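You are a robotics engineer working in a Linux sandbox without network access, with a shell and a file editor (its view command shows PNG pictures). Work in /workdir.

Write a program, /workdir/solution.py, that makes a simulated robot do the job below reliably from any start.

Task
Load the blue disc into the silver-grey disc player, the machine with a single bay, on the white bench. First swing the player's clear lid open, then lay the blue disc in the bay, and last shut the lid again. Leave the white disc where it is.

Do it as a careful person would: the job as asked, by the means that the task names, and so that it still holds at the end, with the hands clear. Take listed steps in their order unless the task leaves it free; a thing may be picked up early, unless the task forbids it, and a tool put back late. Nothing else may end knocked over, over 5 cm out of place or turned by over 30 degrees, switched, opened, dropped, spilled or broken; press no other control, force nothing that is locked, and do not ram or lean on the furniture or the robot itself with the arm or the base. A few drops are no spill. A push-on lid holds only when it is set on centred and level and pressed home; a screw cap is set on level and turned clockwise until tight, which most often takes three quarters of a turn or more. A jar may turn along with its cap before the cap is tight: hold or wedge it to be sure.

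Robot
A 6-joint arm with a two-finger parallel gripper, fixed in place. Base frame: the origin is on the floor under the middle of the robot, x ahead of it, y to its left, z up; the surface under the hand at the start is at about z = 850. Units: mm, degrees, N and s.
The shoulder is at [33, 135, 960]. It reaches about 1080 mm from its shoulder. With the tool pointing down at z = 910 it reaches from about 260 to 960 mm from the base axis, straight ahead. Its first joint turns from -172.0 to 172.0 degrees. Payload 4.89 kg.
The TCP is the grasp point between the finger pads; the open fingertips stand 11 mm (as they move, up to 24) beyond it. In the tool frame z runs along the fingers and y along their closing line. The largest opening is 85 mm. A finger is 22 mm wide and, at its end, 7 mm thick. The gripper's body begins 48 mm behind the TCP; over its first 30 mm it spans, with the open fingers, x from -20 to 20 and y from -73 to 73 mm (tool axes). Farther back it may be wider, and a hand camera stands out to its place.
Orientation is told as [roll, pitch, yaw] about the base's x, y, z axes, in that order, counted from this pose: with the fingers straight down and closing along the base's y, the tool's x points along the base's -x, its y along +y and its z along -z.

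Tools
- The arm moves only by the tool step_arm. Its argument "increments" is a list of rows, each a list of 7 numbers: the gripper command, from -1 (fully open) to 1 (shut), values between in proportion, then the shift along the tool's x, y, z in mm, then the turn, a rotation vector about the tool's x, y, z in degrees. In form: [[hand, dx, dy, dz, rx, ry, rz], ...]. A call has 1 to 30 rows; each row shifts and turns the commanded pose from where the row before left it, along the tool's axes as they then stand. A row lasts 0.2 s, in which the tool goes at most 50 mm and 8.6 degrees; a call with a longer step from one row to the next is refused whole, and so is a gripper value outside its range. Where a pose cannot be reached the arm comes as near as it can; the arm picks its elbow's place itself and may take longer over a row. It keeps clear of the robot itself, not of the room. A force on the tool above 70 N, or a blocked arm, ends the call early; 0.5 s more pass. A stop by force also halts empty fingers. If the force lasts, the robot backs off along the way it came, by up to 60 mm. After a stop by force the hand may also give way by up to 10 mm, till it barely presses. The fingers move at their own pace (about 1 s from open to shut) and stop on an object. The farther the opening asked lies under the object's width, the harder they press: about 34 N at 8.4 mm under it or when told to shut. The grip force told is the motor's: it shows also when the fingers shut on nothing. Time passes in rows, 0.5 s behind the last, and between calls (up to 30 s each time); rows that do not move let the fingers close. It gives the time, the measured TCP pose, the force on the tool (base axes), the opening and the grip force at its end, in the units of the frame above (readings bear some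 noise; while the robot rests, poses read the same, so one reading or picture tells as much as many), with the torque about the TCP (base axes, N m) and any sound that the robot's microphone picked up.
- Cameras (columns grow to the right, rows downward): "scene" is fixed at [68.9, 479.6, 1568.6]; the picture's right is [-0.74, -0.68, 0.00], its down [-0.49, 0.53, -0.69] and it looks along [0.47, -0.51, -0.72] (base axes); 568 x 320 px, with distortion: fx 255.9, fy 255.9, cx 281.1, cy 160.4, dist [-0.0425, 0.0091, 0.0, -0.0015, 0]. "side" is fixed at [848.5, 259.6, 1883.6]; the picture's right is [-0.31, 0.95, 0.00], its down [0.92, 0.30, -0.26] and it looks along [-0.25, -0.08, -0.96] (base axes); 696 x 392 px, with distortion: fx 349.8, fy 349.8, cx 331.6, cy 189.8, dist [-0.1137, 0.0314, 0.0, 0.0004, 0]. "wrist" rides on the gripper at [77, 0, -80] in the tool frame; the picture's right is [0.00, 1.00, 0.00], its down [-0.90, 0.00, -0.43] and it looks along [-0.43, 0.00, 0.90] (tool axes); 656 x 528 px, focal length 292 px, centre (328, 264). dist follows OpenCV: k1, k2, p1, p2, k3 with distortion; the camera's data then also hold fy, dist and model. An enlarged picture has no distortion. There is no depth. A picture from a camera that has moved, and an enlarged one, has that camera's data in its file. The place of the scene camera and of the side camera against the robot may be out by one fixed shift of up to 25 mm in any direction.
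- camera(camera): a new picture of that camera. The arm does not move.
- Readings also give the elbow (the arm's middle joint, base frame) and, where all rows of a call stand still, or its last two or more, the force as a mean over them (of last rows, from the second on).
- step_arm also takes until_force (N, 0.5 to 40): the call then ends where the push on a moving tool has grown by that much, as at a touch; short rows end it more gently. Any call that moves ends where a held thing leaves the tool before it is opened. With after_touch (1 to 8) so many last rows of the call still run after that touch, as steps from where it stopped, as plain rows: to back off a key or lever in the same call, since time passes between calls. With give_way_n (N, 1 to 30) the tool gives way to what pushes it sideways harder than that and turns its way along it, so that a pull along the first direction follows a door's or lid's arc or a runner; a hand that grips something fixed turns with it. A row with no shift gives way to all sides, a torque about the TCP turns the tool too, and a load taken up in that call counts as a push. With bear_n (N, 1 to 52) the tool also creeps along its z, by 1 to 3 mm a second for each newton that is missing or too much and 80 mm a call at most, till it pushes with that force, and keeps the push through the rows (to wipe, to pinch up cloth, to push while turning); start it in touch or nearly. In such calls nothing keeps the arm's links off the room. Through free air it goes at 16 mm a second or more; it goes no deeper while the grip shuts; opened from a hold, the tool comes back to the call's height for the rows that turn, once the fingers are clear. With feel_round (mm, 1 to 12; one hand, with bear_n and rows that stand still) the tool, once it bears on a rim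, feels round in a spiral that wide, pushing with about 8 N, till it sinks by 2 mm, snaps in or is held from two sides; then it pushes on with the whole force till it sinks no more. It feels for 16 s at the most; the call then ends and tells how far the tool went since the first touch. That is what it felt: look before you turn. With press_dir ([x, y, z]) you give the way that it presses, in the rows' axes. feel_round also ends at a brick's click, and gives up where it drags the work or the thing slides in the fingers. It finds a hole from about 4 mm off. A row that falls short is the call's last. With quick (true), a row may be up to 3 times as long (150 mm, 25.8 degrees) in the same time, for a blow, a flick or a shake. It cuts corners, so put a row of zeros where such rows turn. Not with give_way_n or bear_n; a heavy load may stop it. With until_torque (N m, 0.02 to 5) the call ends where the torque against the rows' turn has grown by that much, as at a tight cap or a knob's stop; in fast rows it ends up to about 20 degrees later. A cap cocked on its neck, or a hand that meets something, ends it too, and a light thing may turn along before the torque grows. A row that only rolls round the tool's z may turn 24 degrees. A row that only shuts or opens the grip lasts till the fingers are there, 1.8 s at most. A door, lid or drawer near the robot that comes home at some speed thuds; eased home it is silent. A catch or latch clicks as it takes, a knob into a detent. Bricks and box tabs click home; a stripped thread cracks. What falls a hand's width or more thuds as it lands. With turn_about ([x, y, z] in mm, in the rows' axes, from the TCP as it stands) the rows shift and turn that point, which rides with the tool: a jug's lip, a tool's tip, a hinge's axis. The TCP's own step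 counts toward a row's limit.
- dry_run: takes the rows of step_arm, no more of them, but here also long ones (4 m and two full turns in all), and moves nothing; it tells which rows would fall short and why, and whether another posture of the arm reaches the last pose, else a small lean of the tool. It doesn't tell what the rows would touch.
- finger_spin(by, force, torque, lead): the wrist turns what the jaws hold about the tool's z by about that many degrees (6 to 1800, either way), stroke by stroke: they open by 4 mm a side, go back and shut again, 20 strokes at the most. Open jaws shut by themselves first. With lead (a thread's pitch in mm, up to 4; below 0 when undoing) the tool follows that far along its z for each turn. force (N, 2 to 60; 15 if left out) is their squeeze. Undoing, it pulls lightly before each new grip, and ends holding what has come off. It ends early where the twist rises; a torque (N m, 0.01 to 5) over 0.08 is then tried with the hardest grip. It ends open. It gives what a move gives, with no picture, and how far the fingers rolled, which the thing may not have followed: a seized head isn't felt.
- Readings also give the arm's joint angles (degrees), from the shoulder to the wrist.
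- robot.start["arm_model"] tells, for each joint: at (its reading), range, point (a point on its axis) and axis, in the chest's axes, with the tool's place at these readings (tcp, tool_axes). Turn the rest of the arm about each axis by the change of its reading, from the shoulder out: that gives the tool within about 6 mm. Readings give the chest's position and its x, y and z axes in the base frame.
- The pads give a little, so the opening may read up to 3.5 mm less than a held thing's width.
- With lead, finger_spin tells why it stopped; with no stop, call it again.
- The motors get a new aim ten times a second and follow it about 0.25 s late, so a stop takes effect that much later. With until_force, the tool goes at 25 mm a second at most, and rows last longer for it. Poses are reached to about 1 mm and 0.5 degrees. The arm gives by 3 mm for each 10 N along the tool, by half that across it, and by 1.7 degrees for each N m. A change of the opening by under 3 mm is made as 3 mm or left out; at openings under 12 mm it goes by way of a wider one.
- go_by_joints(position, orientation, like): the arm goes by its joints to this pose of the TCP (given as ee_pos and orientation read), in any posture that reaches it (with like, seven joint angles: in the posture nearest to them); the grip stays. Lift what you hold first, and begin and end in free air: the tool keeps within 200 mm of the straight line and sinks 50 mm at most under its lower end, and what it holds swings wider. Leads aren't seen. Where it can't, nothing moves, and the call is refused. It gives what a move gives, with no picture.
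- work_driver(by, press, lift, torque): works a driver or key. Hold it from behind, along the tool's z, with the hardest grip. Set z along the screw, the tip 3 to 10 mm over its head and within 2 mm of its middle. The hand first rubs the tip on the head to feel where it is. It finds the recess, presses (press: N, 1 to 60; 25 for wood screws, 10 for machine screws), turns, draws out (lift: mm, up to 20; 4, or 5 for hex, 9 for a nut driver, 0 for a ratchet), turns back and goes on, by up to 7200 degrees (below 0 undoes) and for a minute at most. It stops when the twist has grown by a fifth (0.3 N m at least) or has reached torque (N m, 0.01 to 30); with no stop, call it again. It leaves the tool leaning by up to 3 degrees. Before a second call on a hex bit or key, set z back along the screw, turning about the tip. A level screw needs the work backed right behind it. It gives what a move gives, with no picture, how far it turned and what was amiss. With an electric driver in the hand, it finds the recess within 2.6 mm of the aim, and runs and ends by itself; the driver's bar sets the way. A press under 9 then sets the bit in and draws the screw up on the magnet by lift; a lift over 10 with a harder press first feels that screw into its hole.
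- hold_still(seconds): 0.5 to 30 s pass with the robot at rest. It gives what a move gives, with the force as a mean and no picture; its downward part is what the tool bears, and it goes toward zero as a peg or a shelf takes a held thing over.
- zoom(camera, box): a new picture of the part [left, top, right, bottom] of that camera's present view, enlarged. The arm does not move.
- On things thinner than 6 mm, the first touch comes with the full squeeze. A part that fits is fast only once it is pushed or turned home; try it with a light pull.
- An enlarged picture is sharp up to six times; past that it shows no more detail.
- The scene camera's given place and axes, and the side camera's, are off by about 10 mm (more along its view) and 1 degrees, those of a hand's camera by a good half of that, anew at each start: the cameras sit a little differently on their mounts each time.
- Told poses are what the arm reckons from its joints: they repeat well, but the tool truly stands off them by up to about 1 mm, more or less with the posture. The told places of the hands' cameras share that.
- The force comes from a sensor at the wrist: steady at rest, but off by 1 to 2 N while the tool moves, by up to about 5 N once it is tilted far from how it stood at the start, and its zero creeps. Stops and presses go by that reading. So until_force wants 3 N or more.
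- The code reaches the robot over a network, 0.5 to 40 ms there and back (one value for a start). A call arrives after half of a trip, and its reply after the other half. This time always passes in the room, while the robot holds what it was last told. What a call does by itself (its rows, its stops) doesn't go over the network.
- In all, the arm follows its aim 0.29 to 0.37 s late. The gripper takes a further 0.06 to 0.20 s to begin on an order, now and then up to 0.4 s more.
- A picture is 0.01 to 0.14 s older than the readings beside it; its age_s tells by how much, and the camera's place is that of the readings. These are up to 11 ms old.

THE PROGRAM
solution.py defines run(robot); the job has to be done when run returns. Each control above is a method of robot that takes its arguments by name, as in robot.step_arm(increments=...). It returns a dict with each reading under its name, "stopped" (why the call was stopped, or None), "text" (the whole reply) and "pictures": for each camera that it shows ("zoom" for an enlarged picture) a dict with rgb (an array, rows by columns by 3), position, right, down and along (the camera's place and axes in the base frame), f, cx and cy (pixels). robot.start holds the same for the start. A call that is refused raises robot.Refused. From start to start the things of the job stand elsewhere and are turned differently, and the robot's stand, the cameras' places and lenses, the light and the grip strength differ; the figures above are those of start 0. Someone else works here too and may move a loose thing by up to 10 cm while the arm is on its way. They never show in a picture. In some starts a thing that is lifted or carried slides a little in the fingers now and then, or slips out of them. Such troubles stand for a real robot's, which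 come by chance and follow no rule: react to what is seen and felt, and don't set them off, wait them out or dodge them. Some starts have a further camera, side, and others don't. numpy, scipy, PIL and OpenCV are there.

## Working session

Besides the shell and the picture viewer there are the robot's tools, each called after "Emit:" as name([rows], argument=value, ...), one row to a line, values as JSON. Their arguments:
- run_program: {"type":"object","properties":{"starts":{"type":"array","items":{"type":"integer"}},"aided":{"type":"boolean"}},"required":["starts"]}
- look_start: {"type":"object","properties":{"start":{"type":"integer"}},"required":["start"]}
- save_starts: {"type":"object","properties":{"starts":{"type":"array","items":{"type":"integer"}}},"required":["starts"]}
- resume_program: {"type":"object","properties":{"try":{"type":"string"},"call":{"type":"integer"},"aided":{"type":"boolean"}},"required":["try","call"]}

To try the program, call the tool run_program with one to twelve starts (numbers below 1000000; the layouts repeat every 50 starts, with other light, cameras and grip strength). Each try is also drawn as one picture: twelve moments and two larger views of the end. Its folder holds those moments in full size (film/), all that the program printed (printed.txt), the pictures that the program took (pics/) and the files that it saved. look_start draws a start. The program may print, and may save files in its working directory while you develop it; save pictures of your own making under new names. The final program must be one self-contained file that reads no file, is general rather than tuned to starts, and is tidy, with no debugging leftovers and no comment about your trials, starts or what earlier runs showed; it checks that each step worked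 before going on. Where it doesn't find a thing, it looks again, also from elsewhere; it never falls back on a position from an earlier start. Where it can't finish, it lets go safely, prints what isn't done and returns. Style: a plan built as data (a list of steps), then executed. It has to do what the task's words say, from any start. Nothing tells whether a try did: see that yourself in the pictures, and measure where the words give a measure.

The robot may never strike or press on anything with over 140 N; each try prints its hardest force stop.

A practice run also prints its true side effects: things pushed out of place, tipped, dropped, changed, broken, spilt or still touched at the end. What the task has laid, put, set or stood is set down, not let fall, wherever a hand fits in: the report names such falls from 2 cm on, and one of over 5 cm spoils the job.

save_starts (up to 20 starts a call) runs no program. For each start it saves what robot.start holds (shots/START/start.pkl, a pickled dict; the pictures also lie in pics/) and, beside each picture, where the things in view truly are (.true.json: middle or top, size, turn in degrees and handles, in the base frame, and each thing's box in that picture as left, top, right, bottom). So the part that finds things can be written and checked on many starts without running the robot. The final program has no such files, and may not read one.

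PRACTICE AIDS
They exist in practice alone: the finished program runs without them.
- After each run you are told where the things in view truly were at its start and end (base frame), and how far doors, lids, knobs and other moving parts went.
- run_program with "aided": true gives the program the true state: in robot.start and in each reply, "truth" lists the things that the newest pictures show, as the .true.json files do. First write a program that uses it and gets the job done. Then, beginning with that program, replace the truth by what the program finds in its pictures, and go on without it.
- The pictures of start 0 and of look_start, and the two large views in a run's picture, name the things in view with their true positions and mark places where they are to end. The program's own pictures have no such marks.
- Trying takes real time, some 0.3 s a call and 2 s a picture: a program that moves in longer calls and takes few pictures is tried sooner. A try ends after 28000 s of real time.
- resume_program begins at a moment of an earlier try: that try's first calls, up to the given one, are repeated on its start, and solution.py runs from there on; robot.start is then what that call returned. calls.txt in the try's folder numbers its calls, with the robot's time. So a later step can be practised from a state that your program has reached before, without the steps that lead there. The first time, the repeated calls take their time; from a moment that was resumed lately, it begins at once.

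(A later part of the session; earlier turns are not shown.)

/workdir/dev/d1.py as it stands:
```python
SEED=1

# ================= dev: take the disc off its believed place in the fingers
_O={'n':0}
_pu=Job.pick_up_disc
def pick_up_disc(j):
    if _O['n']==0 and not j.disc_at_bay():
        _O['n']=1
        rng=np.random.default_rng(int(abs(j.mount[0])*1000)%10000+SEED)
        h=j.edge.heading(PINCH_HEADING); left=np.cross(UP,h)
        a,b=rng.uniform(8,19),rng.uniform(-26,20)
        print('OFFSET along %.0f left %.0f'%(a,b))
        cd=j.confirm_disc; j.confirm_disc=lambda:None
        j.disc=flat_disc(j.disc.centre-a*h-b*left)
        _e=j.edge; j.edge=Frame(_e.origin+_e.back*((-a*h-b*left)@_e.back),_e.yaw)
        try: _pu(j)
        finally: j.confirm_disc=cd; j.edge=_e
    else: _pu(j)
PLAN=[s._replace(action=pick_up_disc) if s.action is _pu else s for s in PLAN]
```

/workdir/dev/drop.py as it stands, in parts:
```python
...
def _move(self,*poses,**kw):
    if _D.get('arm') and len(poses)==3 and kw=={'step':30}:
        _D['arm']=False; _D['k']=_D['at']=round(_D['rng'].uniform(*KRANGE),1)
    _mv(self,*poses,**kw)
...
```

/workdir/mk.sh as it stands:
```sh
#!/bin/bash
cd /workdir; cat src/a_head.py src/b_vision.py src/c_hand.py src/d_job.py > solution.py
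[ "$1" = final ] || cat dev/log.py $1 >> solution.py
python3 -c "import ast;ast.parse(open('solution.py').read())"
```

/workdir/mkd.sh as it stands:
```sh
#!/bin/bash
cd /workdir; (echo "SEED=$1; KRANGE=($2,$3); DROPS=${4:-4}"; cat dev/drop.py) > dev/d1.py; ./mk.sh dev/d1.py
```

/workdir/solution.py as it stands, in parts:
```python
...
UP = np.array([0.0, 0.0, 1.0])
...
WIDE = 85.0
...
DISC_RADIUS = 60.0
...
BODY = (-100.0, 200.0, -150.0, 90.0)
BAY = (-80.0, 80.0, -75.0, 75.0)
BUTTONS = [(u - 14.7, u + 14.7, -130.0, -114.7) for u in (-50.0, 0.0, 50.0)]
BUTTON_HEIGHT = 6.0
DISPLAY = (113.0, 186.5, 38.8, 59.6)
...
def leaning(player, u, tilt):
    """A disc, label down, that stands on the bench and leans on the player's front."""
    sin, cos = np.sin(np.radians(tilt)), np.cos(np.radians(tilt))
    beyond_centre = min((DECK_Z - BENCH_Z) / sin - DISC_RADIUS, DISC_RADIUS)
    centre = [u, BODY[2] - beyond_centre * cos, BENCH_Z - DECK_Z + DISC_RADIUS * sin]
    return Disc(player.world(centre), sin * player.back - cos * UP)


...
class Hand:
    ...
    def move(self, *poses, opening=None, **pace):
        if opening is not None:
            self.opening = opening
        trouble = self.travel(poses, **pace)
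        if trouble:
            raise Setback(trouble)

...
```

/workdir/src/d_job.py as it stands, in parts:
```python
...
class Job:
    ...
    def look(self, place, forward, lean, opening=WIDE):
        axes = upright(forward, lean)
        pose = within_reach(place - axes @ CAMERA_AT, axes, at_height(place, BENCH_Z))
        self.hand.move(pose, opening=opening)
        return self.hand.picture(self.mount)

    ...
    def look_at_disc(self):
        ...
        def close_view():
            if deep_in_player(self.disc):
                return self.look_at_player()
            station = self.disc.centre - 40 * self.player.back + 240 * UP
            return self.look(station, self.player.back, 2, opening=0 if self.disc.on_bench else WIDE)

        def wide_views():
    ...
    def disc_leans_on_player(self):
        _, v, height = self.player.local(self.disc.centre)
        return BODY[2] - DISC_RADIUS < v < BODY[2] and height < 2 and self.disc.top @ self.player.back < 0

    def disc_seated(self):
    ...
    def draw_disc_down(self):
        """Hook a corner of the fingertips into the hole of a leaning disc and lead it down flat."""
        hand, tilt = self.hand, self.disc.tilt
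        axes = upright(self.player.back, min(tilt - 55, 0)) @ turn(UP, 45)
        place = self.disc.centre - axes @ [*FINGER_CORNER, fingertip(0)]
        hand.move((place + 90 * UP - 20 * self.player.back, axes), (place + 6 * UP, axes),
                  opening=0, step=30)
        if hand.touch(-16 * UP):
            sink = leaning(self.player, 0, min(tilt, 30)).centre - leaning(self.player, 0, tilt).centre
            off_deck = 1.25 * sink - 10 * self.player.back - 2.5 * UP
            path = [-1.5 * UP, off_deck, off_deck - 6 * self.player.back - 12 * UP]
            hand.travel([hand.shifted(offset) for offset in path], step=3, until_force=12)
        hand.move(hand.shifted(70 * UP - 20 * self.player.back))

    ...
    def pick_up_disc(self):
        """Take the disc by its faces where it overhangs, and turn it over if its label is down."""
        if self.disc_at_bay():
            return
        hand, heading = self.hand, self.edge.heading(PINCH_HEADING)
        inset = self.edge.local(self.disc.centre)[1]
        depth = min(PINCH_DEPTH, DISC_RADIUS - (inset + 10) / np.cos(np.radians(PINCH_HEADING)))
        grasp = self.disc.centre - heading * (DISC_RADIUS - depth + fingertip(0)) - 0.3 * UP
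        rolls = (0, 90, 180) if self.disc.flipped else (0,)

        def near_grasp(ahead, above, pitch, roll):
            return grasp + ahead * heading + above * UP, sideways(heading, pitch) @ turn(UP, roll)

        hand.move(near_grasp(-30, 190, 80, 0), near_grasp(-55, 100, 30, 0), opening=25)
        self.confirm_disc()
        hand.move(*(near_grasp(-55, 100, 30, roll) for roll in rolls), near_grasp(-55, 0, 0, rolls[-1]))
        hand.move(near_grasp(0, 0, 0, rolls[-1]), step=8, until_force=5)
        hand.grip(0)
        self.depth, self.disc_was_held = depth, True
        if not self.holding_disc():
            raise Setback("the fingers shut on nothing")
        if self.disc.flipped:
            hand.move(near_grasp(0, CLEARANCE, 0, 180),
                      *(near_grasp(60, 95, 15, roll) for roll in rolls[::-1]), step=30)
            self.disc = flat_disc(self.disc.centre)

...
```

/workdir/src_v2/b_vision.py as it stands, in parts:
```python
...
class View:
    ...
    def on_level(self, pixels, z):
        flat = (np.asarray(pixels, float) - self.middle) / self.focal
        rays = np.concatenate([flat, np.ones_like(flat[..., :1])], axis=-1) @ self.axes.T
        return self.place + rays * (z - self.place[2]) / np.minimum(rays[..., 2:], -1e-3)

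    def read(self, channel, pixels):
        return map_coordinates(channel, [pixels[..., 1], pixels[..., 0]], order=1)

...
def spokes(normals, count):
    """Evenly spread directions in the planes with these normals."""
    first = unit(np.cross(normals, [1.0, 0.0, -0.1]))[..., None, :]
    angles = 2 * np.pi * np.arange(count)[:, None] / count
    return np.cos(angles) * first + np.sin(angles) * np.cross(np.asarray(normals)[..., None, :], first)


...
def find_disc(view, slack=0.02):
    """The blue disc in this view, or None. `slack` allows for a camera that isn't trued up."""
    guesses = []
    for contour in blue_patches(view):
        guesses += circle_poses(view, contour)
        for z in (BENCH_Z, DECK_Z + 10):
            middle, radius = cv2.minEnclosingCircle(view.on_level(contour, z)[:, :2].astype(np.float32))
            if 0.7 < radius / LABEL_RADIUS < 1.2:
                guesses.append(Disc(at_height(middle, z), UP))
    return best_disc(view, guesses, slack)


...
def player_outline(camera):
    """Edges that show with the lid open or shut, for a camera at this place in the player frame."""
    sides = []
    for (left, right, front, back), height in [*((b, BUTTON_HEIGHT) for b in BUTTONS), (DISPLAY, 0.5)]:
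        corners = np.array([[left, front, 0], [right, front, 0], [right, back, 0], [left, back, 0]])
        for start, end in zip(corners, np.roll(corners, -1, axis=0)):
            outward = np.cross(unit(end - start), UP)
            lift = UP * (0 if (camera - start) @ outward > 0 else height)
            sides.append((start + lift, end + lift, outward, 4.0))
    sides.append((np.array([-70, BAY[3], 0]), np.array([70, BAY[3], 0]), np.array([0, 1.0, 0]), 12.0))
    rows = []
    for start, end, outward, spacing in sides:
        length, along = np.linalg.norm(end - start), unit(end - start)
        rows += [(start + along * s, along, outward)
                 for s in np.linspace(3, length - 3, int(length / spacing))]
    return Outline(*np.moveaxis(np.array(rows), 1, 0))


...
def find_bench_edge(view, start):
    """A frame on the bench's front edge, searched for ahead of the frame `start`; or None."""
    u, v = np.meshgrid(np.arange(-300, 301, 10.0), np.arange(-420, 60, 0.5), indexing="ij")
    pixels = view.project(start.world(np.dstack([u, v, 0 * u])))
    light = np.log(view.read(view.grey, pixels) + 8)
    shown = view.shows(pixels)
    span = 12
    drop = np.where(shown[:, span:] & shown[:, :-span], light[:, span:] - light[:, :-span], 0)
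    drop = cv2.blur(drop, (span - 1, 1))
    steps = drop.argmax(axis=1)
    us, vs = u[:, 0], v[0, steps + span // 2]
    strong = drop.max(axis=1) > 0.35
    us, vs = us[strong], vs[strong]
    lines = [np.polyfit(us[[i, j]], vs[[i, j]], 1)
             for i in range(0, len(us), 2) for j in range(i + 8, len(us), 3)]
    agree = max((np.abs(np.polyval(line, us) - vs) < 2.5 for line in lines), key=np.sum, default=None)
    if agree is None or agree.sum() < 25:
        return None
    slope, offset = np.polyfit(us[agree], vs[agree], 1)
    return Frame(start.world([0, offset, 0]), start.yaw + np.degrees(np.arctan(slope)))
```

Emit:
run_program(starts=[83,84,87,88,100,101,102,103], aided=true)

```text
start 83: the program ran to its end; ended at 167 s after 112 calls; force stops 0; side effects: none; picture: runs/030_start83/film.png
truly, at the start (base frame, mm): player lid middle [799.0, 234.0, 936.0], turned to -0.0 degrees (shut 0.0, open 100.0); master disc middle [575.0, -17.0, 851.0], turned 75.0 degrees; player bay top [802.0, 237.0, 910.0], turned -45.0 degrees; copier power switch middle [357.0, 494.0, 931.0], slid to 0.0 (shut 0.0, open 14.0); disc master lid middle [466.0, 570.0, 951.0], turned to -0.0 degrees (shut 0.0, open 100.0); copier start button middle [520.0, 336.0, 928.0], slid to -0.0 (shut 0.0, open 3.0); desk fan vanes middle [186.0, 776.0, 1115.0], turned to 0.0 degrees (shut 0.0, open 180.0); disc copier middle [505.0, 477.0, 898.0], turned -45.0 degrees; blank disc middle [364.0, 223.0, 851.0], turned -45.0 degrees; disc copy lid middle [598.0, 438.0, 951.0], turned to -0.0 degrees (shut 0.0, open 100.0)
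truly, at the end (base frame, mm): player lid middle [799.0, 234.0, 936.0], turned to -0.0 degrees (shut 0.0, open 100.0); master disc middle [802.0, 237.0, 919.0], turned 99.0 degrees; player bay top [802.0, 237.0, 910.0], turned -45.0 degrees; player skip button middle [716.0, 151.0, 913.0], slid to -0.0 (shut 0.0, open 3.0); player stop button middle [752.0, 116.0, 913.0], slid to -0.0 (shut 0.0, open 3.0); player play button middle [681.0, 186.0, 913.0], slid to -0.0 (shut 0.0, open 3.0); disc player middle [817.0, 181.0, 891.0], turned -45.0 degrees; player power switch middle [907.0, 140.0, 916.0], slid to 0.0 (shut 0.0, open 14.0); player mains cord middle [946.0, 286.0, 876.0]; copier start button middle [520.0, 336.0, 928.0], slid to -0.0 (shut 0.0, open 3.0); disc copy lid middle [598.0, 438.0, 951.0], turned to -0.0 degrees (shut 0.0, open 100.0); player mains plug middle [1033.0, 291.0, 905.0], turned -45.0 degrees
truly, parts that move: player lid turns from 0 (shut) to 100 (open) degrees: -0 at the start, -0 to 96.2 on the way, -0 at the end; copier power switch slides from 0 (shut) to 14 (open) mm: 0 at the start, 0 to 0 on the way, 0 at the end; disc master lid turns from 0 (shut) to 100 (open) degrees: -0 at the start, -0 to -0 on the way, -0 at the end; copier start button slides from 0 (shut) to 3 (open) mm: -0 at the start, -0 to -0 on the way, -0 at the end; desk fan vanes turns from 0 (shut) to 180 (open) degrees: 0 at the start, 0 to 0 on the way, 0 at the end; disc copy lid turns from 0 (shut) to 100 (open) degrees: -0 at the start, -0 to -0 on the way, -0 at the end; player skip button slides from 0 (shut) to 3 (open) mm: -0 at the start, -0 to -0 on the way, -0 at the end; player stop button slides from 0 (shut) to 3 (open) mm: -0 at the start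, -0 to -0 on the way, -0 at the end
OFFSET along 9 left -12
w18 disc [ 3.3 14.8  9. ] tilt 10.5 err [-0.1  0.7 -2. ]
The blue disc is in the player and the lid is shut.

start 84: the program ran to its end; ended at 237 s after 158 calls; force stops 0; side effects: none; picture: runs/030_start84/film.png
truly, at the start (base frame, mm): player lid middle [870.0, 234.0, 936.0], turned to -0.0 degrees (shut 0.0, open 100.0); master disc middle [810.0, -100.0, 851.0], turned -22.0 degrees; player bay top [873.0, 237.0, 910.0], turned -45.0 degrees
truly, at the end (base frame, mm): player lid middle [870.0, 234.0, 936.0], turned to -0.0 degrees (shut 0.0, open 100.0); master disc middle [873.0, 238.0, 919.0], turned 27.0 degrees; player bay top [873.0, 237.0, 910.0], turned -45.0 degrees; player skip button middle [787.0, 151.0, 913.0], slid to -0.0 (shut 0.0, open 3.0); player stop button middle [822.0, 115.0, 913.0], slid to -0.0 (shut 0.0, open 3.0); player play button middle [752.0, 186.0, 913.0], slid to -0.0 (shut 0.0, open 3.0); disc player middle [887.0, 180.0, 891.0], turned -45.0 degrees; player power switch middle [978.0, 139.0, 916.0], slid to -0.0 (shut 0.0, open 14.0); player mains cord middle [1016.0, 285.0, 876.0]; copier start button middle [590.0, 336.0, 928.0], slid to -0.0 (shut 0.0, open 3.0); disc copy lid middle [669.0, 438.0, 951.0], turned to -0.0 degrees (shut 0.0, open 100.0); player mains plug middle [1104.0, 290.0, 905.0], turned -45.0 degrees
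truly, parts that move: player lid turns from 0 (shut) to 100 (open) degrees: -0 at the start, -0 to 100 on the way, -0 at the end; player stop button slides from 0 (shut) to 3 (open) mm: -0 at the start, -0 to -0 on the way, -0 at the end; player skip button slides from 0 (shut) to 3 (open) mm: -0 at the start, -0 to -0 on the way, -0 at the end; player play button slides from 0 (shut) to 3 (open) mm: -0 at the start, -0 to -0 on the way, -0 at the end; player power switch slides from 0 (shut) to 14 (open) mm: 0 at the start, 0 to 0 on the way, -0 at the end; store bench second drawer slides from 0 (shut) to 360 (open) mm: 0 at the start, 0 to 0 on the way, 0 at the end; store bench third drawer slides from 0 (shut) to 360 (open) mm: 0 at the start, 0 to 0 on the way, 0 at the end; copier start button slides from 0 (shut) to 3 (open) mm: -0 at the start, -0 to -0 on the way, -0 at the end
OFFSET along 9 left -23
Could not lay the disc in the bay: stopped in row 6: the force on the tool changed by as much as was asked; the commanded pose now lies on the row's line, as far along as the tool got
   t 115.5 tcp [ 32. -31.  93.]
The blue disc is in the player and the lid is shut.

start 87: the program ran to its end; ended at 186 s after 119 calls; force stops 0; side effects: none; picture: runs/030_start87/film.png
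truly, at the start (base frame, mm): player lid middle [835.0, 269.0, 936.0], turned to -0.0 degrees (shut 0.0, open 100.0); master disc middle [843.0, -105.0, 851.0], turned 22.0 degrees; player bay top [838.0, 272.0, 910.0], turned -45.0 degrees; copier start button middle [555.0, 371.0, 928.0], slid to -0.0 (shut 0.0, open 3.0); blank disc middle [400.0, 258.0, 851.0], turned -45.0 degrees; player play button middle [716.0, 221.0, 913.0], slid to -0.0 (shut 0.0, open 3.0); player skip button middle [752.0, 186.0, 913.0], slid to -0.0 (shut 0.0, open 3.0)
truly, at the end (base frame, mm): player lid middle [835.0, 269.0, 936.0], turned to -0.0 degrees (shut 0.0, open 100.0); master disc middle [838.0, 273.0, 919.0], turned 49.0 degrees; player bay top [838.0, 272.0, 910.0], turned -45.0 degrees; player skip button middle [752.0, 186.0, 913.0], slid to -0.0 (shut 0.0, open 3.0); player stop button middle [787.0, 151.0, 913.0], slid to -0.0 (shut 0.0, open 3.0); player play button middle [716.0, 221.0, 913.0], slid to -0.0 (shut 0.0, open 3.0); disc player middle [852.0, 216.0, 891.0], turned -45.0 degrees; player power switch middle [943.0, 175.0, 916.0], slid to 0.0 (shut 0.0, open 14.0); player mains cord middle [981.0, 321.0, 876.0]; copier start button middle [555.0, 371.0, 928.0], slid to -0.0 (shut 0.0, open 3.0); disc copy lid middle [633.0, 474.0, 951.0], turned to -0.0 degrees (shut 0.0, open 100.0); player mains plug middle [1068.0, 326.0, 905.0], turned -45.0 degrees
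truly, parts that move: player lid turns from 0 (shut) to 100 (open) degrees: -0 at the start, -0 to 94.5 on the way, -0 at the end; copier start button slides from 0 (shut) to 3 (open) mm: -0 at the start, -0 to -0 on the way, -0 at the end; player play button slides from 0 (shut) to 3 (open) mm: -0 at the start, -0 to -0 on the way, -0 at the end; player skip button slides from 0 (shut) to 3 (open) mm: -0 at the start, -0 to -0 on the way, -0 at the end; player stop button slides from 0 (shut) to 3 (open) mm: -0 at the start, -0 to -0 on the way, -0 at the end; player power switch slides from 0 (shut) to 14 (open) mm: 0 at the start, 0 to 0 on the way, 0 at the end; store bench second drawer slides from 0 (shut) to 360 (open) mm: 0 at the start, 0 to 0 on the way, 0 at the end; store bench third drawer slides from 0 (shut) to 360 (open) mm: 0 at the start, 0 to 0 on the way, 0 at the end
OFFSET along 15 left -3
w20 disc [-6.7 11.4  9.9] tilt 10.6 err [-0.8  0.4 -1.1]
w21 disc [-5.1  6.6 10.2] tilt 10.8 err [-0.5  0.3 -0.8]
The blue disc is in the player and the lid is shut.

start 88: the program ran to its end; ended at 158 s after 103 calls; force stops 0; side effects: none; picture: runs/030_start88/film.png
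truly, at the start (base frame, mm): player lid middle [870.0, 234.0, 936.0], turned to -0.0 degrees (shut 0.0, open 100.0); master disc middle [649.0, 24.0, 851.0], turned 72.0 degrees; player bay top [873.0, 237.0, 910.0], turned -45.0 degrees; blank disc middle [435.0, 223.0, 851.0], turned -45.0 degrees
truly, at the end (base frame, mm): player lid middle [870.0, 234.0, 936.0], turned to -0.0 degrees (shut 0.0, open 100.0); master disc middle [873.0, 237.0, 919.0], turned 98.0 degrees; player bay top [873.0, 237.0, 910.0], turned -45.0 degrees; player skip button middle [787.0, 151.0, 913.0], slid to -0.0 (shut 0.0, open 3.0); player stop button middle [822.0, 116.0, 913.0], slid to -0.0 (shut 0.0, open 3.0); player play button middle [752.0, 186.0, 913.0], slid to -0.0 (shut 0.0, open 3.0); disc player middle [887.0, 181.0, 891.0], turned -45.0 degrees; player power switch middle [978.0, 140.0, 916.0], slid to 0.0 (shut 0.0, open 14.0); player mains cord middle [1016.0, 286.0, 876.0]; copier start button middle [590.0, 336.0, 928.0], slid to -0.0 (shut 0.0, open 3.0); disc copy lid middle [669.0, 438.0, 951.0], turned to -0.0 degrees (shut 0.0, open 100.0); player mains plug middle [1103.0, 291.0, 905.0], turned -45.0 degrees
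truly, parts that move: player lid turns from 0 (shut) to 100 (open) degrees: -0 at the start, -0 to 95.7 on the way, -0 at the end; player skip button slides from 0 (shut) to 3 (open) mm: -0 at the start, -0 to -0 on the way, -0 at the end; player play button slides from 0 (shut) to 3 (open) mm: -0 at the start, -0 to -0 on the way, -0 at the end; player stop button slides from 0 (shut) to 3 (open) mm: -0 at the start, -0 to -0 on the way, -0 at the end; copier start button slides from 0 (shut) to 3 (open) mm: -0 at the start, -0 to -0 on the way, -0 at the end; store bench second drawer slides from 0 (shut) to 360 (open) mm: 0 at the start, 0 to 0 on the way, 0 at the end; player power switch slides from 0 (shut) to 14 (open) mm: 0 at the start, 0 to 0 on the way, 0 at the end; disc copy lid turns from 0 (shut) to 100 (open) degrees: -0 at the start, -0 to -0 on the way, -0 at the end
OFFSET along 10 left 1
w18 disc [-5.   4.7 10.7] tilt 11.0 err [ 0.1  0.3 -0.3]
The blue disc is in the player and the lid is shut.

start 100: the program ran to its end; ended at 172 s after 110 calls; force stops 0; side effects: none; picture: runs/030_start100/film.png
truly, at the start (base frame, mm): player lid middle [870.0, 234.0, 936.0], turned to -0.0 degrees (shut 0.0, open 100.0); master disc middle [635.0, 89.0, 851.0], turned -23.0 degrees; player bay top [873.0, 237.0, 910.0], turned -45.0 degrees; copier power switch middle [428.0, 494.0, 931.0], slid to 0.0 (shut 0.0, open 14.0)
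truly, at the end (base frame, mm): player lid middle [870.0, 234.0, 936.0], turned to -0.0 degrees (shut 0.0, open 100.0); master disc middle [873.0, 236.0, 919.0], turned 3.0 degrees; player bay top [873.0, 237.0, 910.0], turned -45.0 degrees; player skip button middle [787.0, 151.0, 913.0], slid to -0.0 (shut 0.0, open 3.0); player stop button middle [822.0, 115.0, 913.0], slid to -0.0 (shut 0.0, open 3.0); player play button middle [752.0, 186.0, 913.0], slid to -0.0 (shut 0.0, open 3.0); disc player middle [887.0, 180.0, 891.0], turned -45.0 degrees; player power switch middle [978.0, 139.0, 916.0], slid to 0.0 (shut 0.0, open 14.0); player mains cord middle [1016.0, 285.0, 876.0]; copier start button middle [590.0, 336.0, 928.0], slid to -0.0 (shut 0.0, open 3.0); disc copy lid middle [669.0, 438.0, 951.0], turned to -0.0 degrees (shut 0.0, open 100.0); player mains plug middle [1104.0, 290.0, 905.0], turned -45.0 degrees
truly, parts that move: player lid turns from 0 (shut) to 100 (open) degrees: -0 at the start, -0 to 95.5 on the way, -0 at the end; copier power switch slides from 0 (shut) to 14 (open) mm: 0 at the start, 0 to 0 on the way, 0 at the end; player play button slides from 0 (shut) to 3 (open) mm: -0 at the start, -0 to -0 on the way, -0 at the end; player skip button slides from 0 (shut) to 3 (open) mm: -0 at the start, -0 to -0 on the way, -0 at the end; player stop button slides from 0 (shut) to 3 (open) mm: -0 at the start, -0 to -0 on the way, -0 at the end; copier start button slides from 0 (shut) to 3 (open) mm: -0 at the start, -0 to -0 on the way, -0 at the end; disc copy lid turns from 0 (shut) to 100 (open) degrees: -0 at the start, -0 to -0 on the way, -0 at the end; player power switch slides from 0 (shut) to 14 (open) mm: 0 at the start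, 0 to 0 on the way, 0 at the end
OFFSET along 13 left 1
w18 disc [-9.3  7.1 11.7] tilt 10.4 err [ 0.2 -0.1  0.7]
w19 disc [-2.6  1.8 11.7] tilt 10.4 err [-0.6  0.3  0.7]
The blue disc is in the player and the lid is shut.

start 101: the program ran to its end; ended at 166 s after 112 calls; force stops 0; side effects: none; picture: runs/030_start101/film.png
truly, at the start (base frame, mm): player lid middle [799.0, 234.0, 936.0], turned to -0.0 degrees (shut 0.0, open 100.0); master disc middle [501.0, 50.0, 851.0], turned 143.0 degrees; player bay top [802.0, 237.0, 910.0], turned -45.0 degrees; copier power switch middle [357.0, 494.0, 931.0], slid to 0.0 (shut 0.0, open 14.0)
truly, at the end (base frame, mm): player lid middle [800.0, 234.0, 936.0], turned to -0.0 degrees (shut 0.0, open 100.0); master disc middle [802.0, 237.0, 919.0], turned 167.0 degrees; player bay top [803.0, 237.0, 910.0], turned -45.0 degrees; player skip button middle [716.0, 151.0, 913.0], slid to -0.0 (shut 0.0, open 3.0); player stop button middle [752.0, 116.0, 913.0], slid to -0.0 (shut 0.0, open 3.0); player play button middle [681.0, 186.0, 913.0], slid to -0.0 (shut 0.0, open 3.0); disc player middle [817.0, 181.0, 891.0], turned -45.0 degrees; player power switch middle [907.0, 140.0, 916.0], slid to 0.0 (shut 0.0, open 14.0); player mains cord middle [946.0, 286.0, 876.0]; copier start button middle [520.0, 336.0, 928.0], slid to -0.0 (shut 0.0, open 3.0); disc copy lid middle [598.0, 438.0, 951.0], turned to -0.0 degrees (shut 0.0, open 100.0); player mains plug middle [1033.0, 291.0, 905.0], turned -45.0 degrees
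truly, parts that move: player lid turns from 0 (shut) to 100 (open) degrees: -0 at the start, -0 to 96.1 on the way, -0 at the end; copier power switch slides from 0 (shut) to 14 (open) mm: 0 at the start, 0 to 0 on the way, 0 at the end; player play button slides from 0 (shut) to 3 (open) mm: -0 at the start, -0 to -0 on the way, -0 at the end; player skip button slides from 0 (shut) to 3 (open) mm: -0 at the start, -0 to -0 on the way, -0 at the end; player stop button slides from 0 (shut) to 3 (open) mm: -0 at the start, -0 to -0 on the way, -0 at the end; copier start button slides from 0 (shut) to 3 (open) mm: -0 at the start, -0 to -0 on the way, -0 at the end; store bench second drawer slides from 0 (shut) to 360 (open) mm: 0 at the start, 0 to 0 on the way, 0 at the end; disc copy lid turns from 0 (shut) to 100 (open) degrees: -0 at the start, -0 to -0 on the way, -0 at the end
OFFSET along 8 left -2
w20 disc [-2.5  7.6 11.3] tilt 10.7 err [-0.6  1.1  0.3]
The blue disc is in the player and the lid is shut.

start 102: the program ran to its end; ended at 220 s after 142 calls; force stops 0; side effects: none; picture: runs/030_start102/film.png
truly, at the start (base frame, mm): player lid middle [799.0, 234.0, 936.0], turned to -0.0 degrees (shut 0.0, open 100.0); master disc middle [682.0, 12.0, 851.0], turned -141.0 degrees; player bay top [802.0, 237.0, 910.0], turned -45.0 degrees
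truly, at the end (base frame, mm): player lid middle [799.0, 234.0, 936.0], turned to -0.0 degrees (shut 0.0, open 100.0); master disc middle [803.0, 236.0, 919.0], turned -91.0 degrees; player bay top [802.0, 237.0, 910.0], turned -45.0 degrees; player skip button middle [716.0, 151.0, 913.0], slid to -0.0 (shut 0.0, open 3.0); player stop button middle [752.0, 116.0, 913.0], slid to -0.0 (shut 0.0, open 3.0); player play button middle [681.0, 186.0, 913.0], slid to -0.0 (shut 0.0, open 3.0); disc player middle [817.0, 181.0, 891.0], turned -45.0 degrees; player power switch middle [907.0, 140.0, 916.0], slid to 0.0 (shut 0.0, open 14.0); player mains cord middle [946.0, 286.0, 876.0]; copier start button middle [520.0, 336.0, 928.0], slid to -0.0 (shut 0.0, open 3.0); disc copy lid middle [598.0, 438.0, 951.0], turned to -0.0 degrees (shut 0.0, open 100.0); player mains plug middle [1033.0, 291.0, 905.0], turned -45.0 degrees
truly, parts that move: player lid turns from 0 (shut) to 100 (open) degrees: -0 at the start, -0 to 100 on the way, -0 at the end; player stop button slides from 0 (shut) to 3 (open) mm: -0 at the start, -0 to -0 on the way, -0 at the end; player skip button slides from 0 (shut) to 3 (open) mm: -0 at the start, -0 to -0 on the way, -0 at the end; player play button slides from 0 (shut) to 3 (open) mm: -0 at the start, -0 to -0 on the way, -0 at the end; copier start button slides from 0 (shut) to 3 (open) mm: -0 at the start, -0 to -0 on the way, -0 at the end; player power switch slides from 0 (shut) to 14 (open) mm: 0 at the start, 0 to 0 on the way, 0 at the end; store bench second drawer slides from 0 (shut) to 360 (open) mm: 0 at the start, 0 to 0 on the way, 0 at the end; disc copy lid turns from 0 (shut) to 100 (open) degrees: -0 at the start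, -0 to -0 on the way, -0 at the end
OFFSET along 13 left -16
Could not lay the disc in the bay: the disc didn't come down where it should
   t 108.4 tcp [ 33. -30.  91.]
The blue disc is in the player and the lid is shut.

start 103: the program ran to its end; ended at 223 s after 140 calls; force stops 0; side effects: none; picture: runs/030_start103/film.png
truly, at the start (base frame, mm): player lid middle [799.0, 305.0, 936.0], turned to -0.0 degrees (shut 0.0, open 100.0); master disc middle [566.0, 76.0, 851.0], turned -93.0 degrees; player bay top [802.0, 308.0, 910.0], turned -45.0 degrees
truly, at the end (base frame, mm): player lid middle [799.0, 305.0, 936.0], turned to -0.0 degrees (shut 0.0, open 100.0); master disc middle [803.0, 308.0, 919.0], turned -40.0 degrees; player bay top [803.0, 308.0, 910.0], turned -45.0 degrees; player skip button middle [716.0, 222.0, 913.0], slid to -0.0 (shut 0.0, open 3.0); player stop button middle [752.0, 186.0, 913.0], slid to -0.0 (shut 0.0, open 3.0); player play button middle [681.0, 257.0, 913.0], slid to -0.0 (shut 0.0, open 3.0); disc player middle [817.0, 251.0, 891.0], turned -45.0 degrees; player power switch middle [907.0, 210.0, 916.0], slid to 0.0 (shut 0.0, open 14.0); player mains cord middle [946.0, 356.0, 876.0]; copier start button middle [520.0, 407.0, 928.0], slid to -0.0 (shut 0.0, open 3.0); disc copy lid middle [598.0, 509.0, 951.0], turned to -0.0 degrees (shut 0.0, open 100.0); player mains plug middle [1033.0, 361.0, 905.0], turned -45.0 degrees
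truly, parts that move: player lid turns from 0 (shut) to 100 (open) degrees: -0 at the start, -0 to 100 on the way, -0 at the end; player skip button slides from 0 (shut) to 3 (open) mm: -0 at the start, -0 to -0 on the way, -0 at the end; player play button slides from 0 (shut) to 3 (open) mm: -0 at the start, -0 to -0 on the way, -0 at the end; player stop button slides from 0 (shut) to 3 (open) mm: -0 at the start, -0 to -0 on the way, -0 at the end; copier start button slides from 0 (shut) to 3 (open) mm: -0 at the start, -0 to -0 on the way, -0 at the end; store bench second drawer slides from 0 (shut) to 360 (open) mm: 0 at the start, 0 to 0 on the way, 0 at the end; player power switch slides from 0 (shut) to 14 (open) mm: 0 at the start, 0 to 0 on the way, 0 at the end; disc copy lid turns from 0 (shut) to 100 (open) degrees: -0 at the start, -0 to -0 on the way, -0 at the end
OFFSET along 16 left -25
Could not lay the disc in the bay: stopped in row 7: the force on the tool changed by as much as was asked; the commanded pose now lies on the row's line, as far along as the tool got
   t 108.5 tcp [ 33. -37.  91.]
The blue disc is in the player and the lid is shut.
```

```bash
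cd /workdir && python3 - <<'P'
import re
def sub(p,pairs):
    s=open(p).read()
    for a,b in pairs:
        assert s.count(a)==1,(p,a,s.count(a))
        s=s.replace(a,b)
    open(p,'w').write(s)
sub('src/b_vision.py',[
('''    angles = 2 * np.pi * np.arange(count)[:, None] / count
    return np.cos(angles) * first + np.sin(angles) * np.cross(np.asarray(normals)[..., None, :], first)
''','''    second = np.cross(np.asarray(normals)[..., None, :], first)
    angles = 2 * np.pi * np.arange(count)[:, None] / count
    return np.cos(angles) * first + np.sin(angles) * second
'''),
('''            middle, radius = cv2.minEnclosingCircle(view.on_level(contour, z)[:, :2].astype(np.float32))
''','''            footprint = view.on_level(contour, z)[:, :2].astype(np.float32)
            middle, radius = cv2.minEnclosingCircle(footprint)
'''),
('''    for (left, right, front, back), height in [*((b, BUTTON_HEIGHT) for b in BUTTONS), (DISPLAY, 0.5)]:
''','''    boxes = [(button, BUTTON_HEIGHT) for button in BUTTONS] + [(DISPLAY, 0.5)]
    for (left, right, front, back), height in boxes:
'''),
('''    sides.append((np.array([-70, BAY[3], 0]), np.array([70, BAY[3], 0]), np.array([0, 1.0, 0]), 12.0))
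''','''    sides.append((*np.array([[-70, BAY[3], 0], [70, BAY[3], 0], [0, 1, 0]]), 12.0))
'''),
('''    agree = max((np.abs(np.polyval(line, us) - vs) < 2.5 for line in lines), key=np.sum, default=None)
    if agree is None or agree.sum() < 25:
''','''    agree = max((np.abs(np.polyval(line, us) - vs) < 2.5 for line in lines), key=sum, default=[])
    if sum(agree) < 25:
'''),
])
sub('src/d_job.py',[
('''            station = self.disc.centre - 40 * self.player.back + 240 * UP
            return self.look(station, self.player.back, 2, opening=0 if self.disc.on_bench else WIDE)
''','''            station = self.disc.centre - 40 * self.player.back + 240 * UP
            return self.look(station, self.player.back, 2, 0 if self.disc.on_bench else WIDE)
'''),
('''        return BODY[2] - DISC_RADIUS < v < BODY[2] and height < 2 and self.disc.top @ self.player.back < 0
''','''        rises_to_player = self.disc.top @ self.player.back < 0
        return BODY[2] - DISC_RADIUS < v < BODY[2] and height < 2 and rises_to_player
'''),
('''            sink = leaning(self.player, 0, min(tilt, 30)).centre - leaning(self.player, 0, tilt).centre
            off_deck = 1.25 * sink - 10 * self.player.back - 2.5 * UP
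''','''            now, lower = (leaning(self.player, 0, angle).centre for angle in (tilt, min(tilt, 30)))
            off_deck = 1.25 * (lower - now) - 10 * self.player.back - 2.5 * UP
'''),
('''        hand.move(*(near_grasp(-55, 100, 30, roll) for roll in rolls), near_grasp(-55, 0, 0, rolls[-1]))
''','''        hand.move(*(near_grasp(-55, 100, 30, roll) for roll in rolls),
                  near_grasp(-55, 0, 0, rolls[-1]))
'''),
])
P
./mk.sh final; awk 'length>100 {print FNR": "length}' solution.py
python3 - <<'P'
import ast,collections,re
s=open('/workdir/solution.py').read(); t=ast.parse(s)
names=collections.Counter()
for n in ast.walk(t):
    if isinstance(n,ast.Name) and isinstance(n.ctx,ast.Load): names[n.id]+=1
    if isinstance(n,ast.Attribute) and isinstance(n.ctx,ast.Load): names[n.attr]+=1
for n in ast.walk(t):
    if isinstance(n,(ast.FunctionDef,ast.ClassDef)) and not names[n.name] and not n.name.startswith('__'): print('unused def',n.name)
    if isinstance(n,ast.Name) and isinstance(n.ctx,ast.Store) and not names[n.id] and n.id!='_': print('unused var',n.id,n.lineno)
    if isinstance(n,ast.Attribute) and isinstance(n.ctx,ast.Store) and not names[n.attr]: print('unused attr',n.attr,n.lineno)
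    if isinstance(n,ast.FunctionDef):
        used={x.id for x in ast.walk(n) if isinstance(x,ast.Name) and isinstance(x.ctx,ast.Load)}
        for a in n.args.args:
            if a.arg not in used and a.arg!='self': print('unused arg',n.name,a.arg)
        for x in ast.walk(n):
            if isinstance(x,ast.Name) and isinstance(x.ctx,ast.Store) and x.id not in used and x.id!='_': print('unused local',n.name,x.id)
print(re.findall(r'\n{4,}',s), [m.start() for m in re.finditer(r'[^\n]\n\n?# -----',s)])
P
grep -n -B3 "^# -----" solution.py | head -50; grep -n "open(\|import\|print" solution.py
```

```text
unused def run
[] []
52-    """A step didn't work out; the plan says where to take up again."""
53-
54-
55:# ---------------------------------------------------------------- geometry
--
155-    return Disc(player.world(centre), sin * player.back - cos * UP)
156-
157-
158:# ---------------------------------------------------------------- seeing
--
492-    return Frame(start.world([0, offset, 0]), start.yaw + np.degrees(np.arctan(slope)))
493-
494-
495:# ---------------------------------------------------------------- moving
--
577-        return View(picture, self.tcp, self.gap, mount)
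578-
579-
580:# ---------------------------------------------------------------- the job
--
941-        hand.withdraw()
942-
943-
944:# ---------------------------------------------------------------- the plan
6:from collections import Counter, namedtuple
8:import cv2
9:import numpy as np
10:from scipy.ndimage import map_coordinates
11:from scipy.optimize import least_squares
12:from scipy.spatial.transform import Rotation
322:            footprint = view.on_level(contour, z)[:, :2].astype(np.float32)
323:            middle, radius = cv2.minEnclosingCircle(footprint)
330:    """Whether the face is free of print, as the silver side is and the white disc isn't."""
973:            print(f"Could not {step.name}: {reason}")
977:                print("Not done: " + "; ".join(s.name for s in PLAN[index:]))
980:    print("The blue disc is in the player and the lid is shut.")
```

```bash
cd /workdir && sed -i "s/len(poses)==3 and kw/len(poses)==2 and kw/" dev/drop.py && ./mkd.sh 77 1 14 3 && echo ok
```

```text
ok
```

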